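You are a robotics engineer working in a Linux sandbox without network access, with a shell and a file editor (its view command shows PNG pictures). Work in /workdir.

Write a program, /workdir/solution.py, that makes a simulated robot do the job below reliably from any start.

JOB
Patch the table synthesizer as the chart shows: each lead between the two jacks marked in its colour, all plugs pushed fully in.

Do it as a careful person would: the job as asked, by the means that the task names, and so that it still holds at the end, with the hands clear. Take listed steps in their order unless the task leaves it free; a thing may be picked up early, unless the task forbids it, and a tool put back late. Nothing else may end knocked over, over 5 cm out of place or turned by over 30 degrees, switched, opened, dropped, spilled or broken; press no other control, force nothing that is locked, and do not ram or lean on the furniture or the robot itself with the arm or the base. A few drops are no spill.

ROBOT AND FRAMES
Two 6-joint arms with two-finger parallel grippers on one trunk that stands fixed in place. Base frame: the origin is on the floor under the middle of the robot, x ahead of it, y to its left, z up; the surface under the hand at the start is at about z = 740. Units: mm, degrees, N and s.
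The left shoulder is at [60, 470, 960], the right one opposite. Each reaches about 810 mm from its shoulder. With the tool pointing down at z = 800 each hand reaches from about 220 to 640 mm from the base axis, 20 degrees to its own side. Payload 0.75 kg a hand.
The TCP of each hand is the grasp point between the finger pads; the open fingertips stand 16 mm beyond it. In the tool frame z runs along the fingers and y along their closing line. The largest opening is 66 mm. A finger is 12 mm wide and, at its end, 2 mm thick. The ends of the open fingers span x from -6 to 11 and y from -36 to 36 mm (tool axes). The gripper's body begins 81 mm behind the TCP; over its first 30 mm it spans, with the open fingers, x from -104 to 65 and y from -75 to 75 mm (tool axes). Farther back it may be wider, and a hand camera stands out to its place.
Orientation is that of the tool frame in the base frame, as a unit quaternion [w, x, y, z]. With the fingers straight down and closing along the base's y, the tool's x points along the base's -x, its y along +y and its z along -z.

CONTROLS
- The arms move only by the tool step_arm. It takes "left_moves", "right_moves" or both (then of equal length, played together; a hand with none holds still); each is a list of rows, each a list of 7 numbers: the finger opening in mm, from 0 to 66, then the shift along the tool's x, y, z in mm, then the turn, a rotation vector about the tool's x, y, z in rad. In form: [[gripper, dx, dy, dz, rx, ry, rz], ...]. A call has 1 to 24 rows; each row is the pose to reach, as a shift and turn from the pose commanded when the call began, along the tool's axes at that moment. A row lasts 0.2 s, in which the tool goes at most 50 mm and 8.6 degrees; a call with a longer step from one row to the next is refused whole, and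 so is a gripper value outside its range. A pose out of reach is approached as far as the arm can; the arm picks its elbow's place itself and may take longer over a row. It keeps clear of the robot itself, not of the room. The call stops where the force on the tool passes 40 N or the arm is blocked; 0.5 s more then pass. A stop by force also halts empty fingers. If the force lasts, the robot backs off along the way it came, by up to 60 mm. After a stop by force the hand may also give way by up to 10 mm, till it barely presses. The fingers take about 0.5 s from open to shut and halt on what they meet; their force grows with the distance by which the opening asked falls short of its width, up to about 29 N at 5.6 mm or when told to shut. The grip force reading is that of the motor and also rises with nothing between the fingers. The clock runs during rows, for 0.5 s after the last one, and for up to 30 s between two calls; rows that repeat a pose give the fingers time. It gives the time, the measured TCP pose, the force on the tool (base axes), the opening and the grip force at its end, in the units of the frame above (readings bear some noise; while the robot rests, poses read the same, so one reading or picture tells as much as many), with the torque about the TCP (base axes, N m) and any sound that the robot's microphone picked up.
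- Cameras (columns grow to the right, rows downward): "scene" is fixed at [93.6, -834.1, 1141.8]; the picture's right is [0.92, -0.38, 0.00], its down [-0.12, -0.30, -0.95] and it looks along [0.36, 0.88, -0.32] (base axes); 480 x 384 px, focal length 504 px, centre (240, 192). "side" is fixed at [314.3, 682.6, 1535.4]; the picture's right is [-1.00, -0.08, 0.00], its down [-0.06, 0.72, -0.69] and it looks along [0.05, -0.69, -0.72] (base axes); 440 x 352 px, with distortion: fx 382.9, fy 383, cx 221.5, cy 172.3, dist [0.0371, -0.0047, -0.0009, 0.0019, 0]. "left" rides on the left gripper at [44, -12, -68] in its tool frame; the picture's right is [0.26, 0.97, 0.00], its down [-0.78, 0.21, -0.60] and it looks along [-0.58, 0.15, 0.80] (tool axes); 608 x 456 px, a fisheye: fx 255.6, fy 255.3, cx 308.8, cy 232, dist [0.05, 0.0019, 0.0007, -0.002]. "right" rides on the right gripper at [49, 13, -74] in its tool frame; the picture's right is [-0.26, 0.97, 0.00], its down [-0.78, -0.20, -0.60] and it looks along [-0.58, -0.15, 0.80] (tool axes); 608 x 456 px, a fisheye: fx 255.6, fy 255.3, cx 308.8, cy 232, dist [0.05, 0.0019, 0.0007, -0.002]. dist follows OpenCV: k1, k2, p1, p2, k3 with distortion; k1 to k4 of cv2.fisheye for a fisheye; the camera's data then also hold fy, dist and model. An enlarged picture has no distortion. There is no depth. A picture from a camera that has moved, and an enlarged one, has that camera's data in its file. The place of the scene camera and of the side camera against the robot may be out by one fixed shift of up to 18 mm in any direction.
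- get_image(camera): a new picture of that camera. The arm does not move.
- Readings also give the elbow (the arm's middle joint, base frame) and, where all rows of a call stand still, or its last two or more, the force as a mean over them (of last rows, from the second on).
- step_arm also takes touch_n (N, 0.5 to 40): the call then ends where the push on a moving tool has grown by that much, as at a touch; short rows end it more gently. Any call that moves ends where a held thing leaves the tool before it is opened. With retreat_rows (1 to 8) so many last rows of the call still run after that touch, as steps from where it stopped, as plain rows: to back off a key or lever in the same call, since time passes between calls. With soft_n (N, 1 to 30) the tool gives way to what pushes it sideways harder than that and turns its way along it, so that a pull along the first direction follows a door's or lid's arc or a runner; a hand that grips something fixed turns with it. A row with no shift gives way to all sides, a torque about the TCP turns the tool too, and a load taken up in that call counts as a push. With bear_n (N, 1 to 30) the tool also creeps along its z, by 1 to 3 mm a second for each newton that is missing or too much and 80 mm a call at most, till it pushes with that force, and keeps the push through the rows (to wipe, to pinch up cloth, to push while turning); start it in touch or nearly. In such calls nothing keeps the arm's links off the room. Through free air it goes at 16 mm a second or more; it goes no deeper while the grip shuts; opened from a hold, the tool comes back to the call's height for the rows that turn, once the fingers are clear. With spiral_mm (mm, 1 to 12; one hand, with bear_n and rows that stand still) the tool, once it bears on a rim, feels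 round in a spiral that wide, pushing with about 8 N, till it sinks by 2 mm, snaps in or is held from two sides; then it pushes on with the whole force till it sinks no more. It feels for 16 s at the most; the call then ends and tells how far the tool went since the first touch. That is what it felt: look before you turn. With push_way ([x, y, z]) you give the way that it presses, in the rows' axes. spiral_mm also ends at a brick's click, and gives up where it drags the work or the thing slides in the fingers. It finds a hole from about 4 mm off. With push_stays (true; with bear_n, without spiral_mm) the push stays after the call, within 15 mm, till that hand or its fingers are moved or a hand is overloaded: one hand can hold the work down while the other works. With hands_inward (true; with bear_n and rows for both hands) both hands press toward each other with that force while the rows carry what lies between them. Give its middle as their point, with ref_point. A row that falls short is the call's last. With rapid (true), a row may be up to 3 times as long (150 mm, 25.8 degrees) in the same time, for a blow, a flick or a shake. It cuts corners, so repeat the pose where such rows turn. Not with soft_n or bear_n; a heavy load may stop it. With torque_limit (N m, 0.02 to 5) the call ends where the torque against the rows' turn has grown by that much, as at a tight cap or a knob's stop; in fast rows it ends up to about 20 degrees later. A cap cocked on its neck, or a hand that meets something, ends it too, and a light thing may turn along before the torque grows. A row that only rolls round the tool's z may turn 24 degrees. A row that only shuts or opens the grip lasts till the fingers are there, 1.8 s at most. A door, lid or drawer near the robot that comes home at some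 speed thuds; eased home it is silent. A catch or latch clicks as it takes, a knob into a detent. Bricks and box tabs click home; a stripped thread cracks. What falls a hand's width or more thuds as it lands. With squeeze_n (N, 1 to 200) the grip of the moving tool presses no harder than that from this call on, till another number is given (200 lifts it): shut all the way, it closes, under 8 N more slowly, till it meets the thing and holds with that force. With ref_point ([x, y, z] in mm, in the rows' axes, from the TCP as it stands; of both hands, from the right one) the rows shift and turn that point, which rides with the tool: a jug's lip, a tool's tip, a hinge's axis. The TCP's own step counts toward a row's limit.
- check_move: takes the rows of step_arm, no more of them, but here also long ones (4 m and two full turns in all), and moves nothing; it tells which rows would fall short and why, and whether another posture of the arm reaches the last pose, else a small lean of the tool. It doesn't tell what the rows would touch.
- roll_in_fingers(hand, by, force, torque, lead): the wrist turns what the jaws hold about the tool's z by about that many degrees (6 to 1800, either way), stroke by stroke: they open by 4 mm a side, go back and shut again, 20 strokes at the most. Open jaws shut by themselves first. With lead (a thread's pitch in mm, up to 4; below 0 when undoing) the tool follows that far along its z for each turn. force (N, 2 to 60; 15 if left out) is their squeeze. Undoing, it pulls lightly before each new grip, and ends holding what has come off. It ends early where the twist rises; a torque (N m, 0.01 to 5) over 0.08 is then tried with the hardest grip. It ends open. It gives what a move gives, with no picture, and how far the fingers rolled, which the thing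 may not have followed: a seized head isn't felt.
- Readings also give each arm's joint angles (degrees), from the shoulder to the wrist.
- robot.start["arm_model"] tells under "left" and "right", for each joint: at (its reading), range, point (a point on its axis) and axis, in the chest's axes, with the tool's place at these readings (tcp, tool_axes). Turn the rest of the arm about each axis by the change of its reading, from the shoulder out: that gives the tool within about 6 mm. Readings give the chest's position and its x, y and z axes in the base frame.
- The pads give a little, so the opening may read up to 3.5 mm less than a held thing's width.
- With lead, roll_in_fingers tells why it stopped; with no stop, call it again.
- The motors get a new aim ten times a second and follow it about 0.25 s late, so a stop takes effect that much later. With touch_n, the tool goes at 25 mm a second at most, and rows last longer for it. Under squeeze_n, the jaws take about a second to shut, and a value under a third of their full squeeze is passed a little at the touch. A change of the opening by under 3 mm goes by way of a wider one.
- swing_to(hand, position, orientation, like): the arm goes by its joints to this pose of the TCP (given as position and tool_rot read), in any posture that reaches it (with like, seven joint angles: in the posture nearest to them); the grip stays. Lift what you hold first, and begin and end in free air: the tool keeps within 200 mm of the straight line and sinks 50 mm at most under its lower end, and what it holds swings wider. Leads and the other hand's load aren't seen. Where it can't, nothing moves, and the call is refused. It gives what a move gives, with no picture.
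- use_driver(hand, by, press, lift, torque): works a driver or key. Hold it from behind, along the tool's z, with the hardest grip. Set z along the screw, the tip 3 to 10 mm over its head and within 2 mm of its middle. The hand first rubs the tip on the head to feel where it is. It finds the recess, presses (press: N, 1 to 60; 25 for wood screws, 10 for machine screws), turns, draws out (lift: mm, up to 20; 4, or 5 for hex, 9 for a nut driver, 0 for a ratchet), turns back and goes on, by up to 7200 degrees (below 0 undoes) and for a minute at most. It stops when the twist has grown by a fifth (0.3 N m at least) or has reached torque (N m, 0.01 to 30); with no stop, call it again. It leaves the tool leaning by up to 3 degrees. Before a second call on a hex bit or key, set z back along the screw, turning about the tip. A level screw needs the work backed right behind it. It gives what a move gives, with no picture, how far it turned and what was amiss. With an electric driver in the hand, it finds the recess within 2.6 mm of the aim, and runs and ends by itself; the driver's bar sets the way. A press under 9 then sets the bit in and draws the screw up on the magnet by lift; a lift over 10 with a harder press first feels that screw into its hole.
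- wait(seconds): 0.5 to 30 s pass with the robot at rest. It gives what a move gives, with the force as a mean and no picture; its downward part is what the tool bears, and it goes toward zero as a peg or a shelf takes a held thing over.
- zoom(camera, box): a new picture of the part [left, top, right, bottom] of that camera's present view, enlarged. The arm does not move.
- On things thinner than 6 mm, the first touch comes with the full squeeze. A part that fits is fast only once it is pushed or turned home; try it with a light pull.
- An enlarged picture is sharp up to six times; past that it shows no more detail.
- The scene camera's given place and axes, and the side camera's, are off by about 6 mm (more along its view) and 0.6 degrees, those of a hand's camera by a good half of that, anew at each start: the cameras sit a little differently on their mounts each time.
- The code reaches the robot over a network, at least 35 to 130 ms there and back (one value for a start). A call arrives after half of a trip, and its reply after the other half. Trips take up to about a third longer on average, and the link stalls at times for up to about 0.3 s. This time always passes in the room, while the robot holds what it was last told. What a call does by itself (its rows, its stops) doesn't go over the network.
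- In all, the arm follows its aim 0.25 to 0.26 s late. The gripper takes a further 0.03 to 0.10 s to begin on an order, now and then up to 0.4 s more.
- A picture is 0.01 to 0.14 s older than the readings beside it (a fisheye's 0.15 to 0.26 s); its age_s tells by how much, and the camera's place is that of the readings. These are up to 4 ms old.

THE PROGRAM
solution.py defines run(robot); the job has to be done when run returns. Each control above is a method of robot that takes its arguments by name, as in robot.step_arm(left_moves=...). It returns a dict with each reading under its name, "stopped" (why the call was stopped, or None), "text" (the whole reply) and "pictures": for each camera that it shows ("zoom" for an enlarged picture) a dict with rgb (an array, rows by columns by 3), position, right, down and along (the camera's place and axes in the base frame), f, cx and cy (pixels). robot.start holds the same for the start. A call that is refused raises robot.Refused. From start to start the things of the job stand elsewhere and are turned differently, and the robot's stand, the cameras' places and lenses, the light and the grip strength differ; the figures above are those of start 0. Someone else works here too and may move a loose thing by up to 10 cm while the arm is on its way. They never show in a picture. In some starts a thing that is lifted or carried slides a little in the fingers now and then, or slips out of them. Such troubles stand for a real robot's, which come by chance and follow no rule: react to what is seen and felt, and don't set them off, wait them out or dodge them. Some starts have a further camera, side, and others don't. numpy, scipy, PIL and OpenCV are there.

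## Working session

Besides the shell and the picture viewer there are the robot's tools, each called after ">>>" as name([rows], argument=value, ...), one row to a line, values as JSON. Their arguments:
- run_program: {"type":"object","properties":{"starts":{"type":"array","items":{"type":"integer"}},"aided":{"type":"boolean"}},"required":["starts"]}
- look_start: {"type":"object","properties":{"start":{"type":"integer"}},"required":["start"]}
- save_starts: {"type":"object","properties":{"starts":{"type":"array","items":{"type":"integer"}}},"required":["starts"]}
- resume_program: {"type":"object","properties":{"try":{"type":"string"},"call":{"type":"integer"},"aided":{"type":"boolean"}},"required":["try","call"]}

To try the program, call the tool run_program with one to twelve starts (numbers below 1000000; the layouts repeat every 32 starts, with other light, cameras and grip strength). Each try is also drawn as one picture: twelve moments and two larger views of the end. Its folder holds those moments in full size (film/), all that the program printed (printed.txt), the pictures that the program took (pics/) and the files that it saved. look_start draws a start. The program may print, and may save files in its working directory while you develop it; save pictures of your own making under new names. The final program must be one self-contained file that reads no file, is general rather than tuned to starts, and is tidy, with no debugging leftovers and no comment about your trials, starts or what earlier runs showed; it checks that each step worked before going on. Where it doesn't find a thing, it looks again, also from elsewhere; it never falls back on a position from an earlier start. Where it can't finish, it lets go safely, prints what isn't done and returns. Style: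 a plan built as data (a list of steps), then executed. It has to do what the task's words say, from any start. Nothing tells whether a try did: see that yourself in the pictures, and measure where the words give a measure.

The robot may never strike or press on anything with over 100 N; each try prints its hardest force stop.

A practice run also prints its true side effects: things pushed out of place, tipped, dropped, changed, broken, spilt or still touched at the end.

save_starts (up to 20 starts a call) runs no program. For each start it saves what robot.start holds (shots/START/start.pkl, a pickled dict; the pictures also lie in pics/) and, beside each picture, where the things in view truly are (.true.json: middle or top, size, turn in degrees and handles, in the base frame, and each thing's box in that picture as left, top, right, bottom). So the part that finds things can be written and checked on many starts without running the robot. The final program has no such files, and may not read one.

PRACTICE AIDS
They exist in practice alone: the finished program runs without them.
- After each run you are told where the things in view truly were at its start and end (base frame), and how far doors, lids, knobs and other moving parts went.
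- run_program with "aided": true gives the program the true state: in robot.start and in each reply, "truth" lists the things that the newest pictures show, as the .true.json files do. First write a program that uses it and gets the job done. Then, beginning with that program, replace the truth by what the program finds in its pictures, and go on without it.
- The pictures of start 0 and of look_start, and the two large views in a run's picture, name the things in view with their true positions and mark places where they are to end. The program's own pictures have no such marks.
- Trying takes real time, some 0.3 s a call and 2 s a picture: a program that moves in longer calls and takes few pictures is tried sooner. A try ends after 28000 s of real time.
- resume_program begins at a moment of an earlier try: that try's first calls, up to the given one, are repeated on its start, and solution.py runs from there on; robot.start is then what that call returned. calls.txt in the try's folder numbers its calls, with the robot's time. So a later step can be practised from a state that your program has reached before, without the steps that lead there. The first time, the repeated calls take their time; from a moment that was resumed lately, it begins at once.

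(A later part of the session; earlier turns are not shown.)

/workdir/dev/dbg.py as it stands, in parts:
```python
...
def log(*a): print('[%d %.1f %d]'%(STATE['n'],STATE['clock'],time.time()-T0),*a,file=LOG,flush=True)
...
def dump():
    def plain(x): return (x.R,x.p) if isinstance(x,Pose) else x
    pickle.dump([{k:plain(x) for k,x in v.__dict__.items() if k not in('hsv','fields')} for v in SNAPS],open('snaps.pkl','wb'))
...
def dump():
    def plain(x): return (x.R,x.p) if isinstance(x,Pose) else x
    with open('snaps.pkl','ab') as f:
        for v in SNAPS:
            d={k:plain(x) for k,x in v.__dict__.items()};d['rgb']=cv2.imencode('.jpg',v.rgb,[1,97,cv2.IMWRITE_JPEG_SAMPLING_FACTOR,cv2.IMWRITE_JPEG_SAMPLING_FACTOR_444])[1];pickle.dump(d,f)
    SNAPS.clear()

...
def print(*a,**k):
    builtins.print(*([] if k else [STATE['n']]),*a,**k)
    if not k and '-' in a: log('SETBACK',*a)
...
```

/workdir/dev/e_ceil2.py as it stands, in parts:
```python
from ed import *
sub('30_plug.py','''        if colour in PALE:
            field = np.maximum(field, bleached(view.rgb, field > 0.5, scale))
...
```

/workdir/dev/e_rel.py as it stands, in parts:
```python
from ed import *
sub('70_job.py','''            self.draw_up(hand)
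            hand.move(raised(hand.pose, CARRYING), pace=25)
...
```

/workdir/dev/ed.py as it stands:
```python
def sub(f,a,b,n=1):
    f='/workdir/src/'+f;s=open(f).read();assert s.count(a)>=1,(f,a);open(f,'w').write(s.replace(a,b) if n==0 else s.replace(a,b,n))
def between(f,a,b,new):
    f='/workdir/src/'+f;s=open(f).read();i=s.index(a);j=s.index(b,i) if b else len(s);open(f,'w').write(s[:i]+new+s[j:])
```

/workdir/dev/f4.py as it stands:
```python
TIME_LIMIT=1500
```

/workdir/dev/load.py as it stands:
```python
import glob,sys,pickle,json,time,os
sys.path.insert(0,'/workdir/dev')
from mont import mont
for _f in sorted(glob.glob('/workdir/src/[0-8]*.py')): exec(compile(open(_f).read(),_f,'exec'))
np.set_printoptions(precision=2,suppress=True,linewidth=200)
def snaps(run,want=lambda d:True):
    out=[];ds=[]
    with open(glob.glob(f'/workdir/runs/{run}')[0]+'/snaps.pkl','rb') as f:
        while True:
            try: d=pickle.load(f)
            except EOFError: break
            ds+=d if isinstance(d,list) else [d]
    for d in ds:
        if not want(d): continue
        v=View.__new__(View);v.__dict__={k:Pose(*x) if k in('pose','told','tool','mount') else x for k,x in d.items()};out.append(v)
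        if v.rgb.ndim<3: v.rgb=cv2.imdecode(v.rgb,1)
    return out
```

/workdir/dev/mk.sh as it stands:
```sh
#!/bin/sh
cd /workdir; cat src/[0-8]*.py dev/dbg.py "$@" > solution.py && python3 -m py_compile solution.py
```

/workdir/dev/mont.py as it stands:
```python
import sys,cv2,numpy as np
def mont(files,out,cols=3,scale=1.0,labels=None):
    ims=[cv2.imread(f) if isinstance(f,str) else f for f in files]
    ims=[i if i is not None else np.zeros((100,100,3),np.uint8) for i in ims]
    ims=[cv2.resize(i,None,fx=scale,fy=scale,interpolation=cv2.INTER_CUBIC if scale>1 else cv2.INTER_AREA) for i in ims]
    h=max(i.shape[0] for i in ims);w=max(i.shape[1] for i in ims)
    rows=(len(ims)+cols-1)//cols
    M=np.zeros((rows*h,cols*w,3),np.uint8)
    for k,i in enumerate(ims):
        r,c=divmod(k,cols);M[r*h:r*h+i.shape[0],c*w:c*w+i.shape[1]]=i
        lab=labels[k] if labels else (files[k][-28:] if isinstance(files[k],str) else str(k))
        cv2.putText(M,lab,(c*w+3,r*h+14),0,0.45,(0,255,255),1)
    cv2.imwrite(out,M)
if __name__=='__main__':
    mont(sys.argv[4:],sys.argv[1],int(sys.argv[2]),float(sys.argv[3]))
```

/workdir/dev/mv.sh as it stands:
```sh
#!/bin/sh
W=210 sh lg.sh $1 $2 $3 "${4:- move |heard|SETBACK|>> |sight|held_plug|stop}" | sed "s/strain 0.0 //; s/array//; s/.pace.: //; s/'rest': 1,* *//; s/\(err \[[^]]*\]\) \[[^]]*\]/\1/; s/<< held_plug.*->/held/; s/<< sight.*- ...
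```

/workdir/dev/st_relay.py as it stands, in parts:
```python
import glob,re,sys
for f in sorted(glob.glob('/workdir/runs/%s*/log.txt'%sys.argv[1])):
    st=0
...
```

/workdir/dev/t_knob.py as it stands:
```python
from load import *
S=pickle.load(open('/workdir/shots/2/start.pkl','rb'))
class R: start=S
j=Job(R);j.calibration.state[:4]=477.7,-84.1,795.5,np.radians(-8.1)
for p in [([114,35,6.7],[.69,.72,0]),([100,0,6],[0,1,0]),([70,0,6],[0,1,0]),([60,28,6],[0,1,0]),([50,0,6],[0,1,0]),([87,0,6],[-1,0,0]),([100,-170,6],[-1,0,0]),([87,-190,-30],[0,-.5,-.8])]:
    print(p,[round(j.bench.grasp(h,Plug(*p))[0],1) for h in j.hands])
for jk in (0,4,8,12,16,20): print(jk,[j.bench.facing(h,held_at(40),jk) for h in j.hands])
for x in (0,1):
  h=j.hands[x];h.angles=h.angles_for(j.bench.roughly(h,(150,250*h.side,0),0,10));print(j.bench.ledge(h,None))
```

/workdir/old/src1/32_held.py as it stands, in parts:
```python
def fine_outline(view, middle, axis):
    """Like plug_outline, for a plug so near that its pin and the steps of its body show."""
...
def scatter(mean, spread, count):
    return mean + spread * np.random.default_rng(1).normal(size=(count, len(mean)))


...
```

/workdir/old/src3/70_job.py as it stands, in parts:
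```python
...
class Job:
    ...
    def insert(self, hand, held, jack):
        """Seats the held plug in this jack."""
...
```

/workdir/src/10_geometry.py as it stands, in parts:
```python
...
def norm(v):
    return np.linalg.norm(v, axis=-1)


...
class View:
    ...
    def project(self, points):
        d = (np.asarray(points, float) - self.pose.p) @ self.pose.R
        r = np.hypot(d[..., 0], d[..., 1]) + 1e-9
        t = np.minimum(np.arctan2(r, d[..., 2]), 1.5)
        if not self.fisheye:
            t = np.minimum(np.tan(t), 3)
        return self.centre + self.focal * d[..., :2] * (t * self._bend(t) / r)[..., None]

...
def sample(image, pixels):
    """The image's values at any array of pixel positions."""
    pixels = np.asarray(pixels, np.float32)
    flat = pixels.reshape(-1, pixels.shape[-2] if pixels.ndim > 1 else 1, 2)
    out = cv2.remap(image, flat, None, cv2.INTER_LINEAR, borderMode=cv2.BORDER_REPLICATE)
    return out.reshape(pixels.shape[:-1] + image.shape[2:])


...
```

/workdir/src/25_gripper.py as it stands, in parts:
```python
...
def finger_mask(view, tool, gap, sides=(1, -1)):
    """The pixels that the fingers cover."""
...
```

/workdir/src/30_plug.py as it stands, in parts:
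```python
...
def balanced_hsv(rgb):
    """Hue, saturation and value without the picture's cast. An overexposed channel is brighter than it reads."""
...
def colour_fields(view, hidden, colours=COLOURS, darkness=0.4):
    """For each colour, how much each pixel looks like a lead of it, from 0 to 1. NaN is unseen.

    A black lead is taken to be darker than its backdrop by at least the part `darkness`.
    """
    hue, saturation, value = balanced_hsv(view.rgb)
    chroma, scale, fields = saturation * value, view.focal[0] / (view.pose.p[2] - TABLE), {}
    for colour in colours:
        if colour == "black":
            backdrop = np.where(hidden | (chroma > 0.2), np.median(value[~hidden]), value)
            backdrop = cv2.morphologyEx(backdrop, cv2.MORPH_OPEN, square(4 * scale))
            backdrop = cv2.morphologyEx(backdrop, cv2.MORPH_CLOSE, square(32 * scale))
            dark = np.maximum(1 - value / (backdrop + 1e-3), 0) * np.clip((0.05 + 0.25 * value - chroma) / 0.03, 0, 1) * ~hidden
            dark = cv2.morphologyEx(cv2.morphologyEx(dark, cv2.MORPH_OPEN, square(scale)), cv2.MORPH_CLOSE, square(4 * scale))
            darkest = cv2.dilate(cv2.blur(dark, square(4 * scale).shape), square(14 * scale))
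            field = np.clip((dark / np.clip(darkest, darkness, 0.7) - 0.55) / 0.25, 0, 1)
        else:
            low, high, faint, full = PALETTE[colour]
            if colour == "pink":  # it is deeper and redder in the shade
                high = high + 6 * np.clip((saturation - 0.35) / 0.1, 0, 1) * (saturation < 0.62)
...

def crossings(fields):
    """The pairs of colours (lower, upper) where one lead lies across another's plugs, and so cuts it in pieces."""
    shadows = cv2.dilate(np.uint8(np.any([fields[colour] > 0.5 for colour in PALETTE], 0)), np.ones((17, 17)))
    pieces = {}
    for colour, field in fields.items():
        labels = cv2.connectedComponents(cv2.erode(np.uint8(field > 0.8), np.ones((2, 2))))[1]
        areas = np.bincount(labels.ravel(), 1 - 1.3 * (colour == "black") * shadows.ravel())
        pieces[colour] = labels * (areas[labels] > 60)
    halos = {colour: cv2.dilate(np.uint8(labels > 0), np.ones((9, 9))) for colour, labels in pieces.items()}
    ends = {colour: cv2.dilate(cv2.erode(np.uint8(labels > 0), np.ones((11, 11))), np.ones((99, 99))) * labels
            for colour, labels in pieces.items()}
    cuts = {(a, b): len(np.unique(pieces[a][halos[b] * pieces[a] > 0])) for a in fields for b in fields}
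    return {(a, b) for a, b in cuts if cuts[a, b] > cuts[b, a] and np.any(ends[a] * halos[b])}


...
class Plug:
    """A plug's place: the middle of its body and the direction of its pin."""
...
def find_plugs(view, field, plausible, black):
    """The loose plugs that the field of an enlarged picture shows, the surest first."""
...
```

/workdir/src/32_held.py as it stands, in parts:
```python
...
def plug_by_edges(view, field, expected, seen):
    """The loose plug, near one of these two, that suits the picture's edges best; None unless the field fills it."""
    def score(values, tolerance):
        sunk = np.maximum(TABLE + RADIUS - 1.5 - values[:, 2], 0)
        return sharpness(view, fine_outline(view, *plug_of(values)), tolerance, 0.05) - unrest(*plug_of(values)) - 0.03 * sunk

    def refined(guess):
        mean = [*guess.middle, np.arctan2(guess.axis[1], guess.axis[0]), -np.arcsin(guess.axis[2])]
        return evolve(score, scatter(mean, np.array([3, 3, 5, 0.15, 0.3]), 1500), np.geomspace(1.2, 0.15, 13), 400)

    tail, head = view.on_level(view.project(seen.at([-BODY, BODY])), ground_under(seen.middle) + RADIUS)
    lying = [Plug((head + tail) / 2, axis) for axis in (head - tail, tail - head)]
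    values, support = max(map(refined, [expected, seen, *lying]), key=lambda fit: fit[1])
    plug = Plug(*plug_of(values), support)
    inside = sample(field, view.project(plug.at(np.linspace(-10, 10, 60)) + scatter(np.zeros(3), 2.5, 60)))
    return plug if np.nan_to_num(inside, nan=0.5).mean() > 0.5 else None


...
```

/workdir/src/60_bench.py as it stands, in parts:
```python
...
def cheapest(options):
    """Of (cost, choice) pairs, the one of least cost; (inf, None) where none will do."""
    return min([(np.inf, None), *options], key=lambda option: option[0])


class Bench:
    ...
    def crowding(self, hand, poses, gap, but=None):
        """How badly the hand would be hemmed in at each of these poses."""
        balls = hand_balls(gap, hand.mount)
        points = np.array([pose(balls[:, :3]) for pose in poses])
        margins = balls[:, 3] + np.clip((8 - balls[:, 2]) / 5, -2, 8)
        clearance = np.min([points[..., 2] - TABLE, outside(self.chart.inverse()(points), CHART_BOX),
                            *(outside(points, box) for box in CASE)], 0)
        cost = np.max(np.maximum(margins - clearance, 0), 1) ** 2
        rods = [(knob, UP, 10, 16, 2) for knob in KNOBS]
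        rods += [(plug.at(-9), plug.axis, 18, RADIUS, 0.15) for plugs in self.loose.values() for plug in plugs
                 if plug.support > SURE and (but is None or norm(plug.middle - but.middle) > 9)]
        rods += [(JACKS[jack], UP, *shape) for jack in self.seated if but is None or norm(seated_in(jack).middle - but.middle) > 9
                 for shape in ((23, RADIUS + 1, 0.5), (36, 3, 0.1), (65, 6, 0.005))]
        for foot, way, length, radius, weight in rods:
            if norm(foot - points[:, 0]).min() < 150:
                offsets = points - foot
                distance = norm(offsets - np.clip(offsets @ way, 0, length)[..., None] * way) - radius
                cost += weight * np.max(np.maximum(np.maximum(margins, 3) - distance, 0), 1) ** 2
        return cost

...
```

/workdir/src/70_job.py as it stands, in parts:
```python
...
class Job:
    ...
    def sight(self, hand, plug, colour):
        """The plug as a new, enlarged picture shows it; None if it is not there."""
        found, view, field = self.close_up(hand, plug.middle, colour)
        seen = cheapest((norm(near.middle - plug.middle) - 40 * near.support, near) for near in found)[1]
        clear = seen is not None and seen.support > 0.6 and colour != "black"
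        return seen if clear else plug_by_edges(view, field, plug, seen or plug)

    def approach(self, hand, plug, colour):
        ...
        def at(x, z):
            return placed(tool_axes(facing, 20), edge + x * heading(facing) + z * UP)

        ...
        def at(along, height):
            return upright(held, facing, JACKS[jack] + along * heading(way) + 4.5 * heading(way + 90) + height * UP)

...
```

View /workdir/view/a.png

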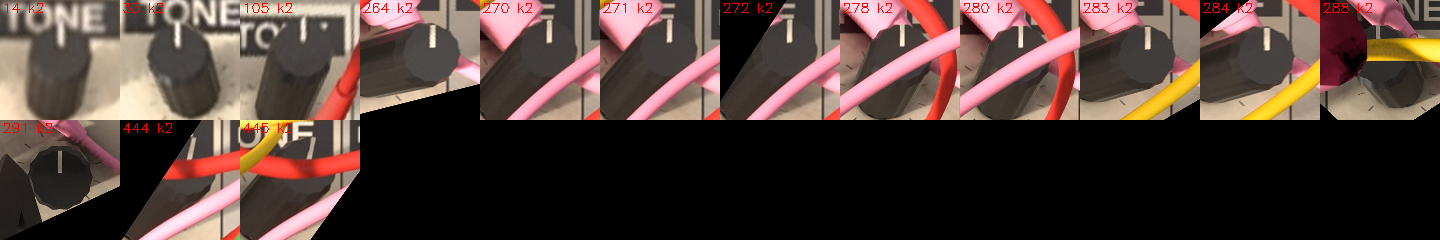

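```bash
cd /workdir/dev && sed -i 's/(knob, UP, 10, 16, 2)/(knob, UP, 14, 20, 2)/' ../src/60_bench.py; python3 t_knob.py; python3 show.py 030_start357 552-556; sh mv.sh 030_start357 548 560 "sight|search|SETB|close_up"
```

```text
([114, 35, 6.7], [0.69, 0.72, 0]) [inf, inf]
([100, 0, 6], [0, 1, 0]) [inf, inf]
([70, 0, 6], [0, 1, 0]) [inf, np.float64(11.7)]
([60, 28, 6], [0, 1, 0]) [inf, inf]
([50, 0, 6], [0, 1, 0]) [np.float64(15.7), np.float64(3.9)]
([87, 0, 6], [-1, 0, 0]) [inf, inf]
([100, -170, 6], [-1, 0, 0]) [inf, np.float64(26.0)]
([87, -190, -30], [0, -0.5, -0.8]) [inf, np.float64(5.8)]
0 [(np.float64(0.0036), -12), (np.float64(0.18215325982323674), 36)]
4 [(np.float64(0.0036), -18), (np.float64(0.0036), 12)]
8 [(np.float64(0.0324), -24), (np.float64(0.0036), 12)]
12 [(inf, None), (np.float64(0.0036), 12)]
16 [(inf, None), (np.float64(0.0036), 12)]
20 [(inf, None), (np.float64(0.03540599555402489), 6)]
(array([ 48., 180.,   3.]), -90)
(array([ 112., -180.,    3.]), 90)
549 << close_up [r, [-191 -153 -49], black] -> [[Plug([-184 -157 -17] [-0.18 0.63 -0.76] th-167 s0.57)], ,]
550 << close_up [r, [77 -187 -49], black] -> [[Plug([77 -189 -44] [-0.92 -0.15 -0.37] th-112 s0.68)], ,]
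551 << close_up [r, [-145 -199 -49], black] -> [[], ,]
552 << close_up [r, [-49 -176 -49], black] -> [[], ,]
552 << search [black] -> [r, Plug([77 -189 -44] [-0.92 -0.15 -0.37] th-112 s0.68)]
554 << close_up [r, [77 -189 -44], black] -> [[], ,]
554 sight None
556 << close_up [r, [-28 -63 -49], black] -> [[], ,]
557 << close_up [r, [148 -156 -49], black] -> [[], ,]
558 << close_up [r, [247 -103 -49], black] -> [[], ,]
558 SETBACK patch black - the plug is not where it was seen
```

View /workdir/view/a.png

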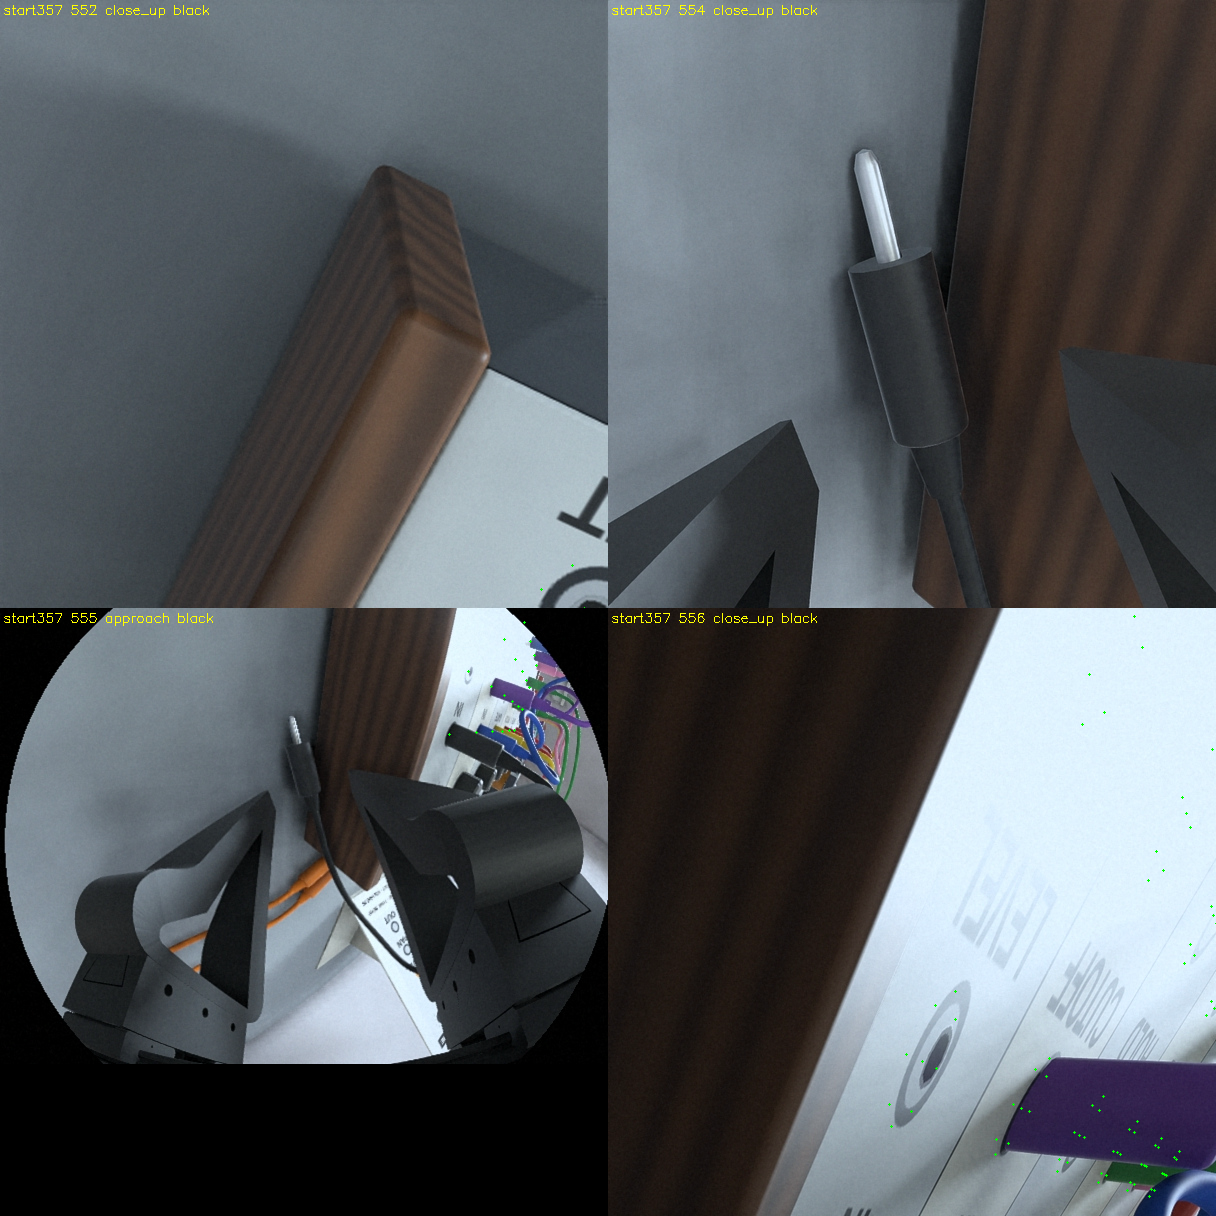

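```bash
cd /workdir/dev && cat > t_sight4.py <<'E'
from load import *
import re,inspect
src=open('/workdir/src/32_held.py').read()
src=src.replace("return plug if np.nan_to_num(inside, nan=0.5).mean() > 0.5 else None","return plug, np.nan_to_num(inside, nan=0.5).mean()")
exec(src)
out=[]
for f in sorted(sum((glob.glob('/workdir/runs/%s*/log.txt'%r) for r in sys.argv[2:]),[])):
    run=f.split('/')[-2];want={}
    for l in open(f):
        m=re.match(r'\[(\d+) .*<< sight \[., Plug\(\[(.*?)\] \[(.*?)\] \S+ s(\S+)\), (\w+)\] -> (\S+)',l)
        if m and (m[5]=='black' or m[6]=='None'): want[int(m[1])]=(Plug(np.float64(m[2].split()),np.float64(m[3].split()),float(m[4])),m[5])
    for v in snaps(run,lambda d:d['n'] in want):
        plug,c=want[v.n];hid=finger_mask(v,v.tool,v.gap);field=colour_fields(v,hid,[c])[c]
        found=find_plugs(v,field,lambda s:True,c=='black')
        seen=cheapest((norm(near.middle-plug.middle)-40*near.support,near) for near in found)[1]
        p,fill=plug_by_edges(v,field,plug,seen or plug)
        h,s,val=balanced_hsv(v.rgb);px=v.project(p.at(np.linspace(-10,10,60))+scatter(np.zeros(3),2.5,60))
        rel=np.median(sample(val,px))/np.percentile(val,90);sat=np.median(sample(s,px))
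        im=np.ascontiguousarray(v.rgb[...,::-1])
        for q in fine_outline(v,p.middle,p.axis)[:,0]: cv2.circle(im,tuple(int(round(x)) for x in q),3,(255,255,0),-1)
        out.append((run,v.n,c,plug.support,p.support,fill,rel,sat,norm(p.middle-plug.middle),cv2.resize(im,(304,304))))
pickle.dump(out,open(sys.argv[1],'wb'))
E
(python3 t_sight4.py /tmp/s1.pkl 028 029 & python3 t_sight4.py /tmp/s2.pkl 030 031 027; wait); python3 - <<'E'
import pickle,numpy as np,sys
sys.path.insert(0,'/workdir/dev')
from mont import mont
o=pickle.load(open('/tmp/s1.pkl','rb'))+pickle.load(open('/tmp/s2.pkl','rb'))
g=np.array([x[3:9] for x in o if x[5]>.7]);print(len(g),np.percentile(g,[0,5,50,95,100],axis=0).round(2))
b=[x for x in o if x[5]<=.7 or x[4]<.55]
for x in b: print(*x[:3],np.round(x[3:9],2))
mont([x[9] for x in b],'/workdir/view/a.png',6,.9,['%s %d %.2f'%(x[0][9:],x[1],x[4]) for x in b])
E
```

```text
123 [[ 0.    0.5   0.72  0.2   0.02  0.29]
 [ 0.58  0.57  0.81  0.25  0.02  0.66]
 [ 0.87  0.66  0.98  0.35  0.04  2.77]
 [ 1.    0.72  1.    0.46  0.08  8.63]
 [ 1.    0.77  1.    1.07  0.32 15.41]]
028_start301 518 black [ 0.59  0.63  0.51  0.82  0.03 11.93]
028_start301 521 black [6.100e-01 4.800e-01 3.500e-01 9.500e-01 2.000e-02 2.866e+01]
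028_start301 552 black [0.61 0.57 0.   0.91 0.04 5.79]
028_start308 748 black [ 0.57  0.3   0.1   0.52  0.35 30.75]
028_start308 777 black [5.700e-01 4.200e-01 1.000e-02 5.600e-01 3.800e-01 2.528e+01]
028_start310 583 black [0.65 0.52 0.67 0.31 0.07 9.94]
028_start311 571 black [0.87 0.63 0.67 0.31 0.04 6.47]
029_start308 565 black [0.64 0.69 0.69 0.5  0.07 1.87]
030_start347 414 pink [ 0.66  0.53  0.88  1.07  0.32 14.52]
030_start347 449 pink [ 0.68  0.55  0.05  1.    0.04 18.92]
030_start357 554 black [0.68 0.63 0.35 0.38 0.03 1.77]
030_start358 603 black [0.77 0.53 0.98 0.32 0.04 9.74]
030_start361 452 blue [ 0.89  0.43  0.55  0.58  0.64 10.65]
030_start361 682 black [0.86 0.5  0.87 0.22 0.06 6.72]
030_start362 639 black [ 0.55  0.57  0.56  0.34  0.06 18.5 ]
030_start362 643 black [ 0.57  0.33  0.02  0.68  0.32 11.2 ]
030_start362 750 black [0.59 0.56 0.23 0.46 0.04 2.07]
030_start362 786 black [ 0.56  0.53  0.27  0.47  0.03 20.68]
030_start362 828 black [ 0.59  0.56  0.    0.74  0.54 41.  ]
030_start362 886 black [0.58 0.58 0.26 0.47 0.03 1.58]
030_start362 1040 black [ 0.56  0.46  0.25  0.62  0.02 14.77]
030_start362 1204 black [ 0.56  0.51  0.    1.18  0.75 37.21]
030_start363 590 black [5.500e-01 6.000e-01 7.000e-01 3.800e-01 2.000e-02 2.129e+01]
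030_start369 613 black [ 0.7   0.65  0.28  0.32  0.04 25.23]
030_start369 620 black [0.67 0.53 0.44 0.51 0.06 5.17]
031_start362 613 black [0.66 0.61 0.23 0.39 0.07 6.15]
031_start362 639 black [0.69 0.57 0.43 0.39 0.06 5.33]
```

View /workdir/view/a.png

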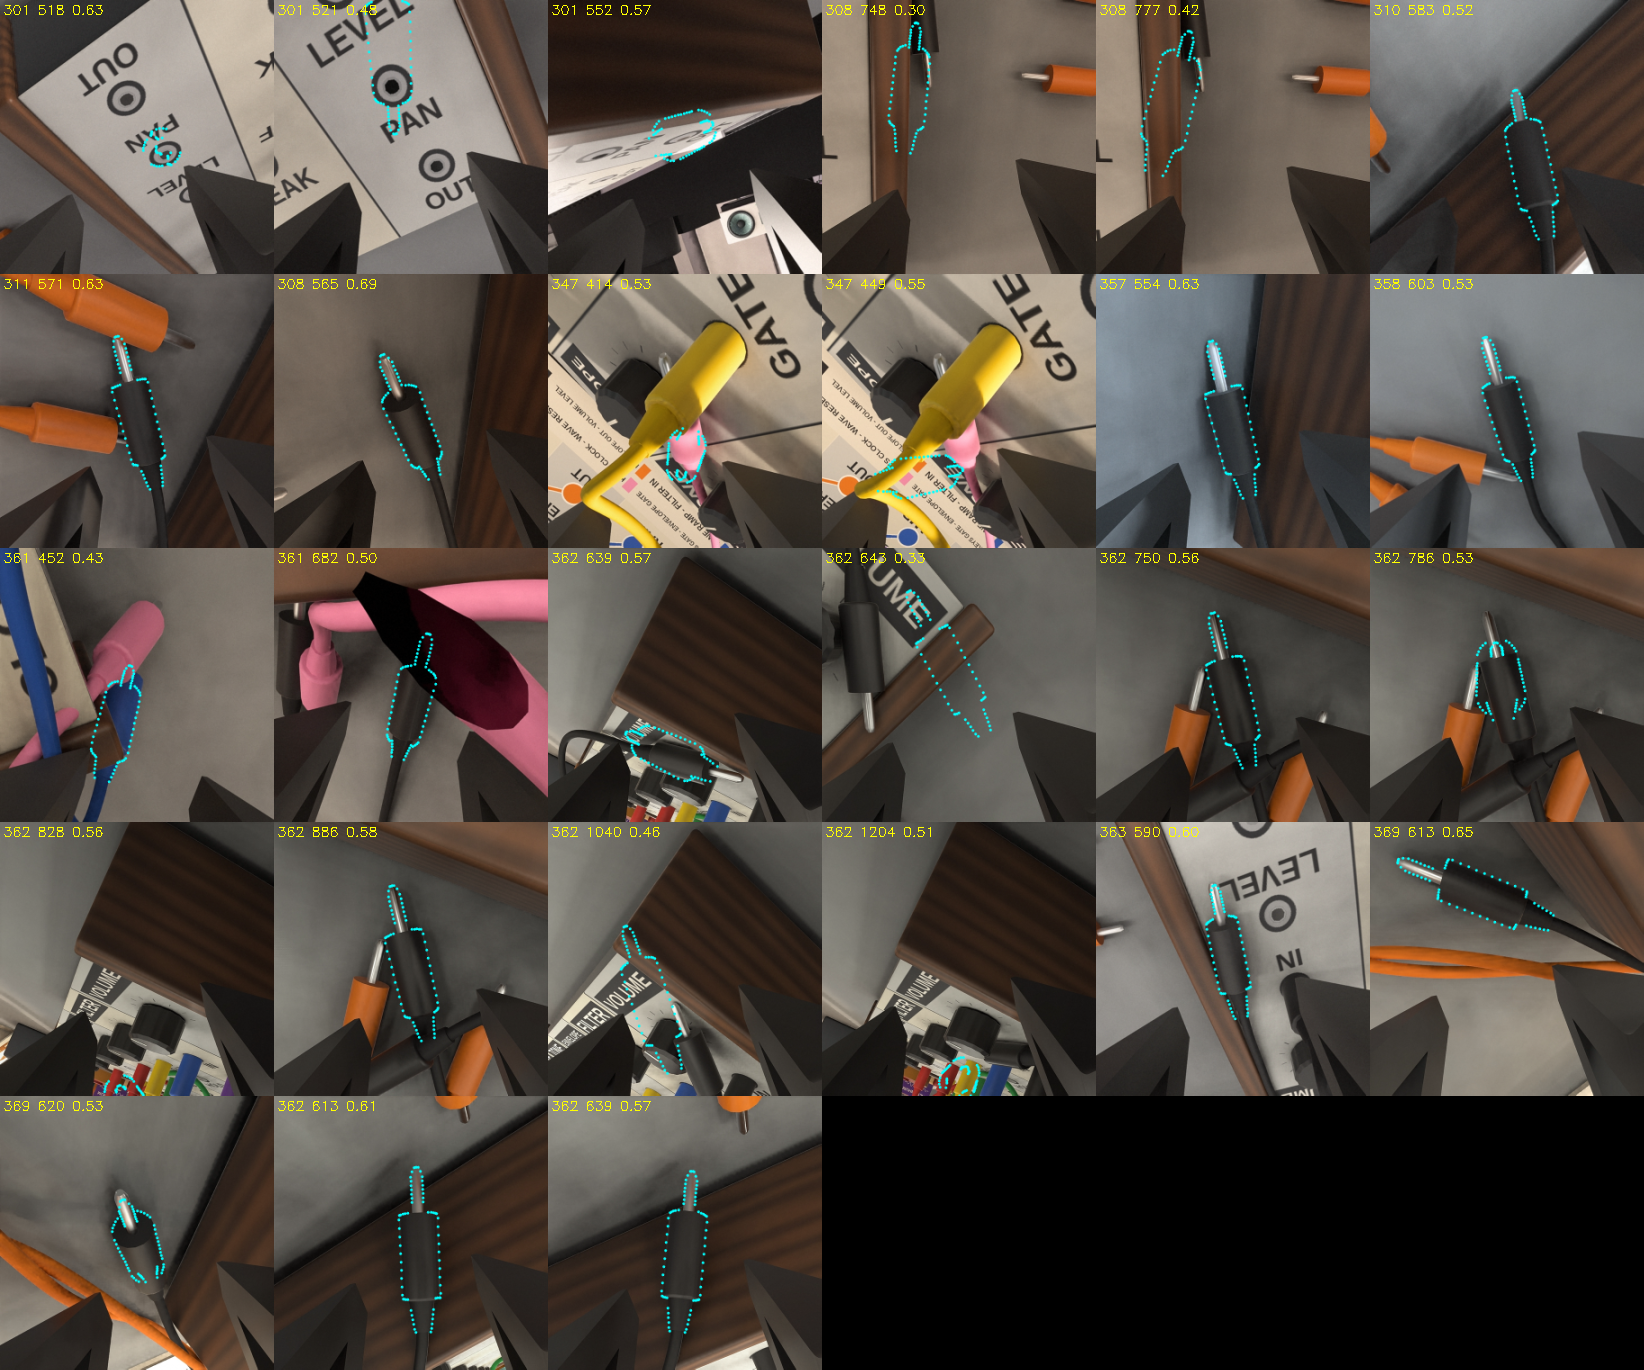

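```bash
cd /workdir/dev && PYTHONPATH=. python3 - <<'E'
from ed import *
sub('70_job.py','''        clear = seen is not None and seen.support > 0.6 and colour != "black"
        return seen if clear else plug_by_edges(view, field, plug, seen or plug)
''','''        if colour == "black":
            return plug_by_edges(view, np.maximum(field, dark_and_grey(view)), plug, seen or plug)
        return seen if seen and seen.support > 0.6 else plug_by_edges(view, field, plug, seen or plug)
''')
sub('30_plug.py','def crossings(fields):','''def dark_and_grey(view):
    """The pixels that could be those of a black plug, even against a dark backdrop."""
    _, saturation, value = balanced_hsv(view.rgb)
    return (value < 0.58 * np.percentile(value, 90)) & (saturation < 0.18)


def crossings(fields):''')
E
cd .. && sh dev/mk.sh dev/f4.py && cd dev && python3 t_mock.py "[(450,0,795,0),(502,7,795,.06),(374,12,795,-.05),(435,111,796,.1),(456,-87,795,0)]" | cut -c1-260
```

```text
577 All leads are patched.
(450, 0, 795, 0) 896 s 8r12(0) 5r30(0) 5l-12(0) 0l-6(0) 1l-6(0) 12l-6(0) 5l-18(0) 3l-12(0) 9r12(0) 6r18(0) 11l-18(0) 16l-30(2) 17r12(0) 7r12(0) 15l-18(0) 15r12(0) 20r6(0) 19r12(0) 21r6(0) 15r12(0)
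1175 All leads are patched.
(502, 7, 795, 0.06) 919 s 8r12(0) 6r24(0) 6l-12(0) 0l-6(0) 1l-6(0) 12l-18(0) 5l-12(0) 3l-12(0) 9r12(0) 6r30(0) 11l-18(0) 13l-12(1) 13r12(0) 16r12(0) 17r12(0) 7r12(0) 15l-18(0) 15r12(0) 20r6(0) 19r12(0) 21r6(0) 15r12(0)
1753 All leads are patched.
(374, 12, 795, -0.05) 892 s 8r12(0) 1r36(0) 1l-6(0) 0l6(0) 1l6(0) 12l-6(0) 5l-6(0) 3l-6(0) 9r12(0) 6r12(0) 11l-18(0) 16l0(0) 17r12(0) 7r12(0) 15l-18(0) 15r12(0) 20r12(0) 19r12(0) 21r12(0) 15r12(0)
2390 All leads are patched.
(435, 111, 796, 0.1) 988 s 19r12(0) 19l-18(0) 0l6(0) 8l-12(0) 1l12(0) 12l-6(0) 5l0(0) 3l6(0) 19r12(0) 19l-18(0) 6l-6(0) 9l0(0) 11l-18(0) 16l6(0) 17r12(0) 15r12(0) 15l-18(0) 7l0(0) 15l-18(0) 15r12(0) 20r12(0) 19r12(0) 21r12(0) 15r12(0)
2990 All leads are patched.
(456, -87, 795, 0) 924 s 8r12(0) 0r18(0) 1l-18(0) 9l-12(0) 9r12(0) 12r6(0) 5l-18(0) 3l-18(0) 9r12(0) 6r12(0) 11l-18(0) 14l-36(2) 14r12(0) 16r6(0) 17r6(0) 7r12(0) 15l-18(0) 15r12(0) 20r-6(0) 19r6(0) 21r-12(1) 15r12(0)
```

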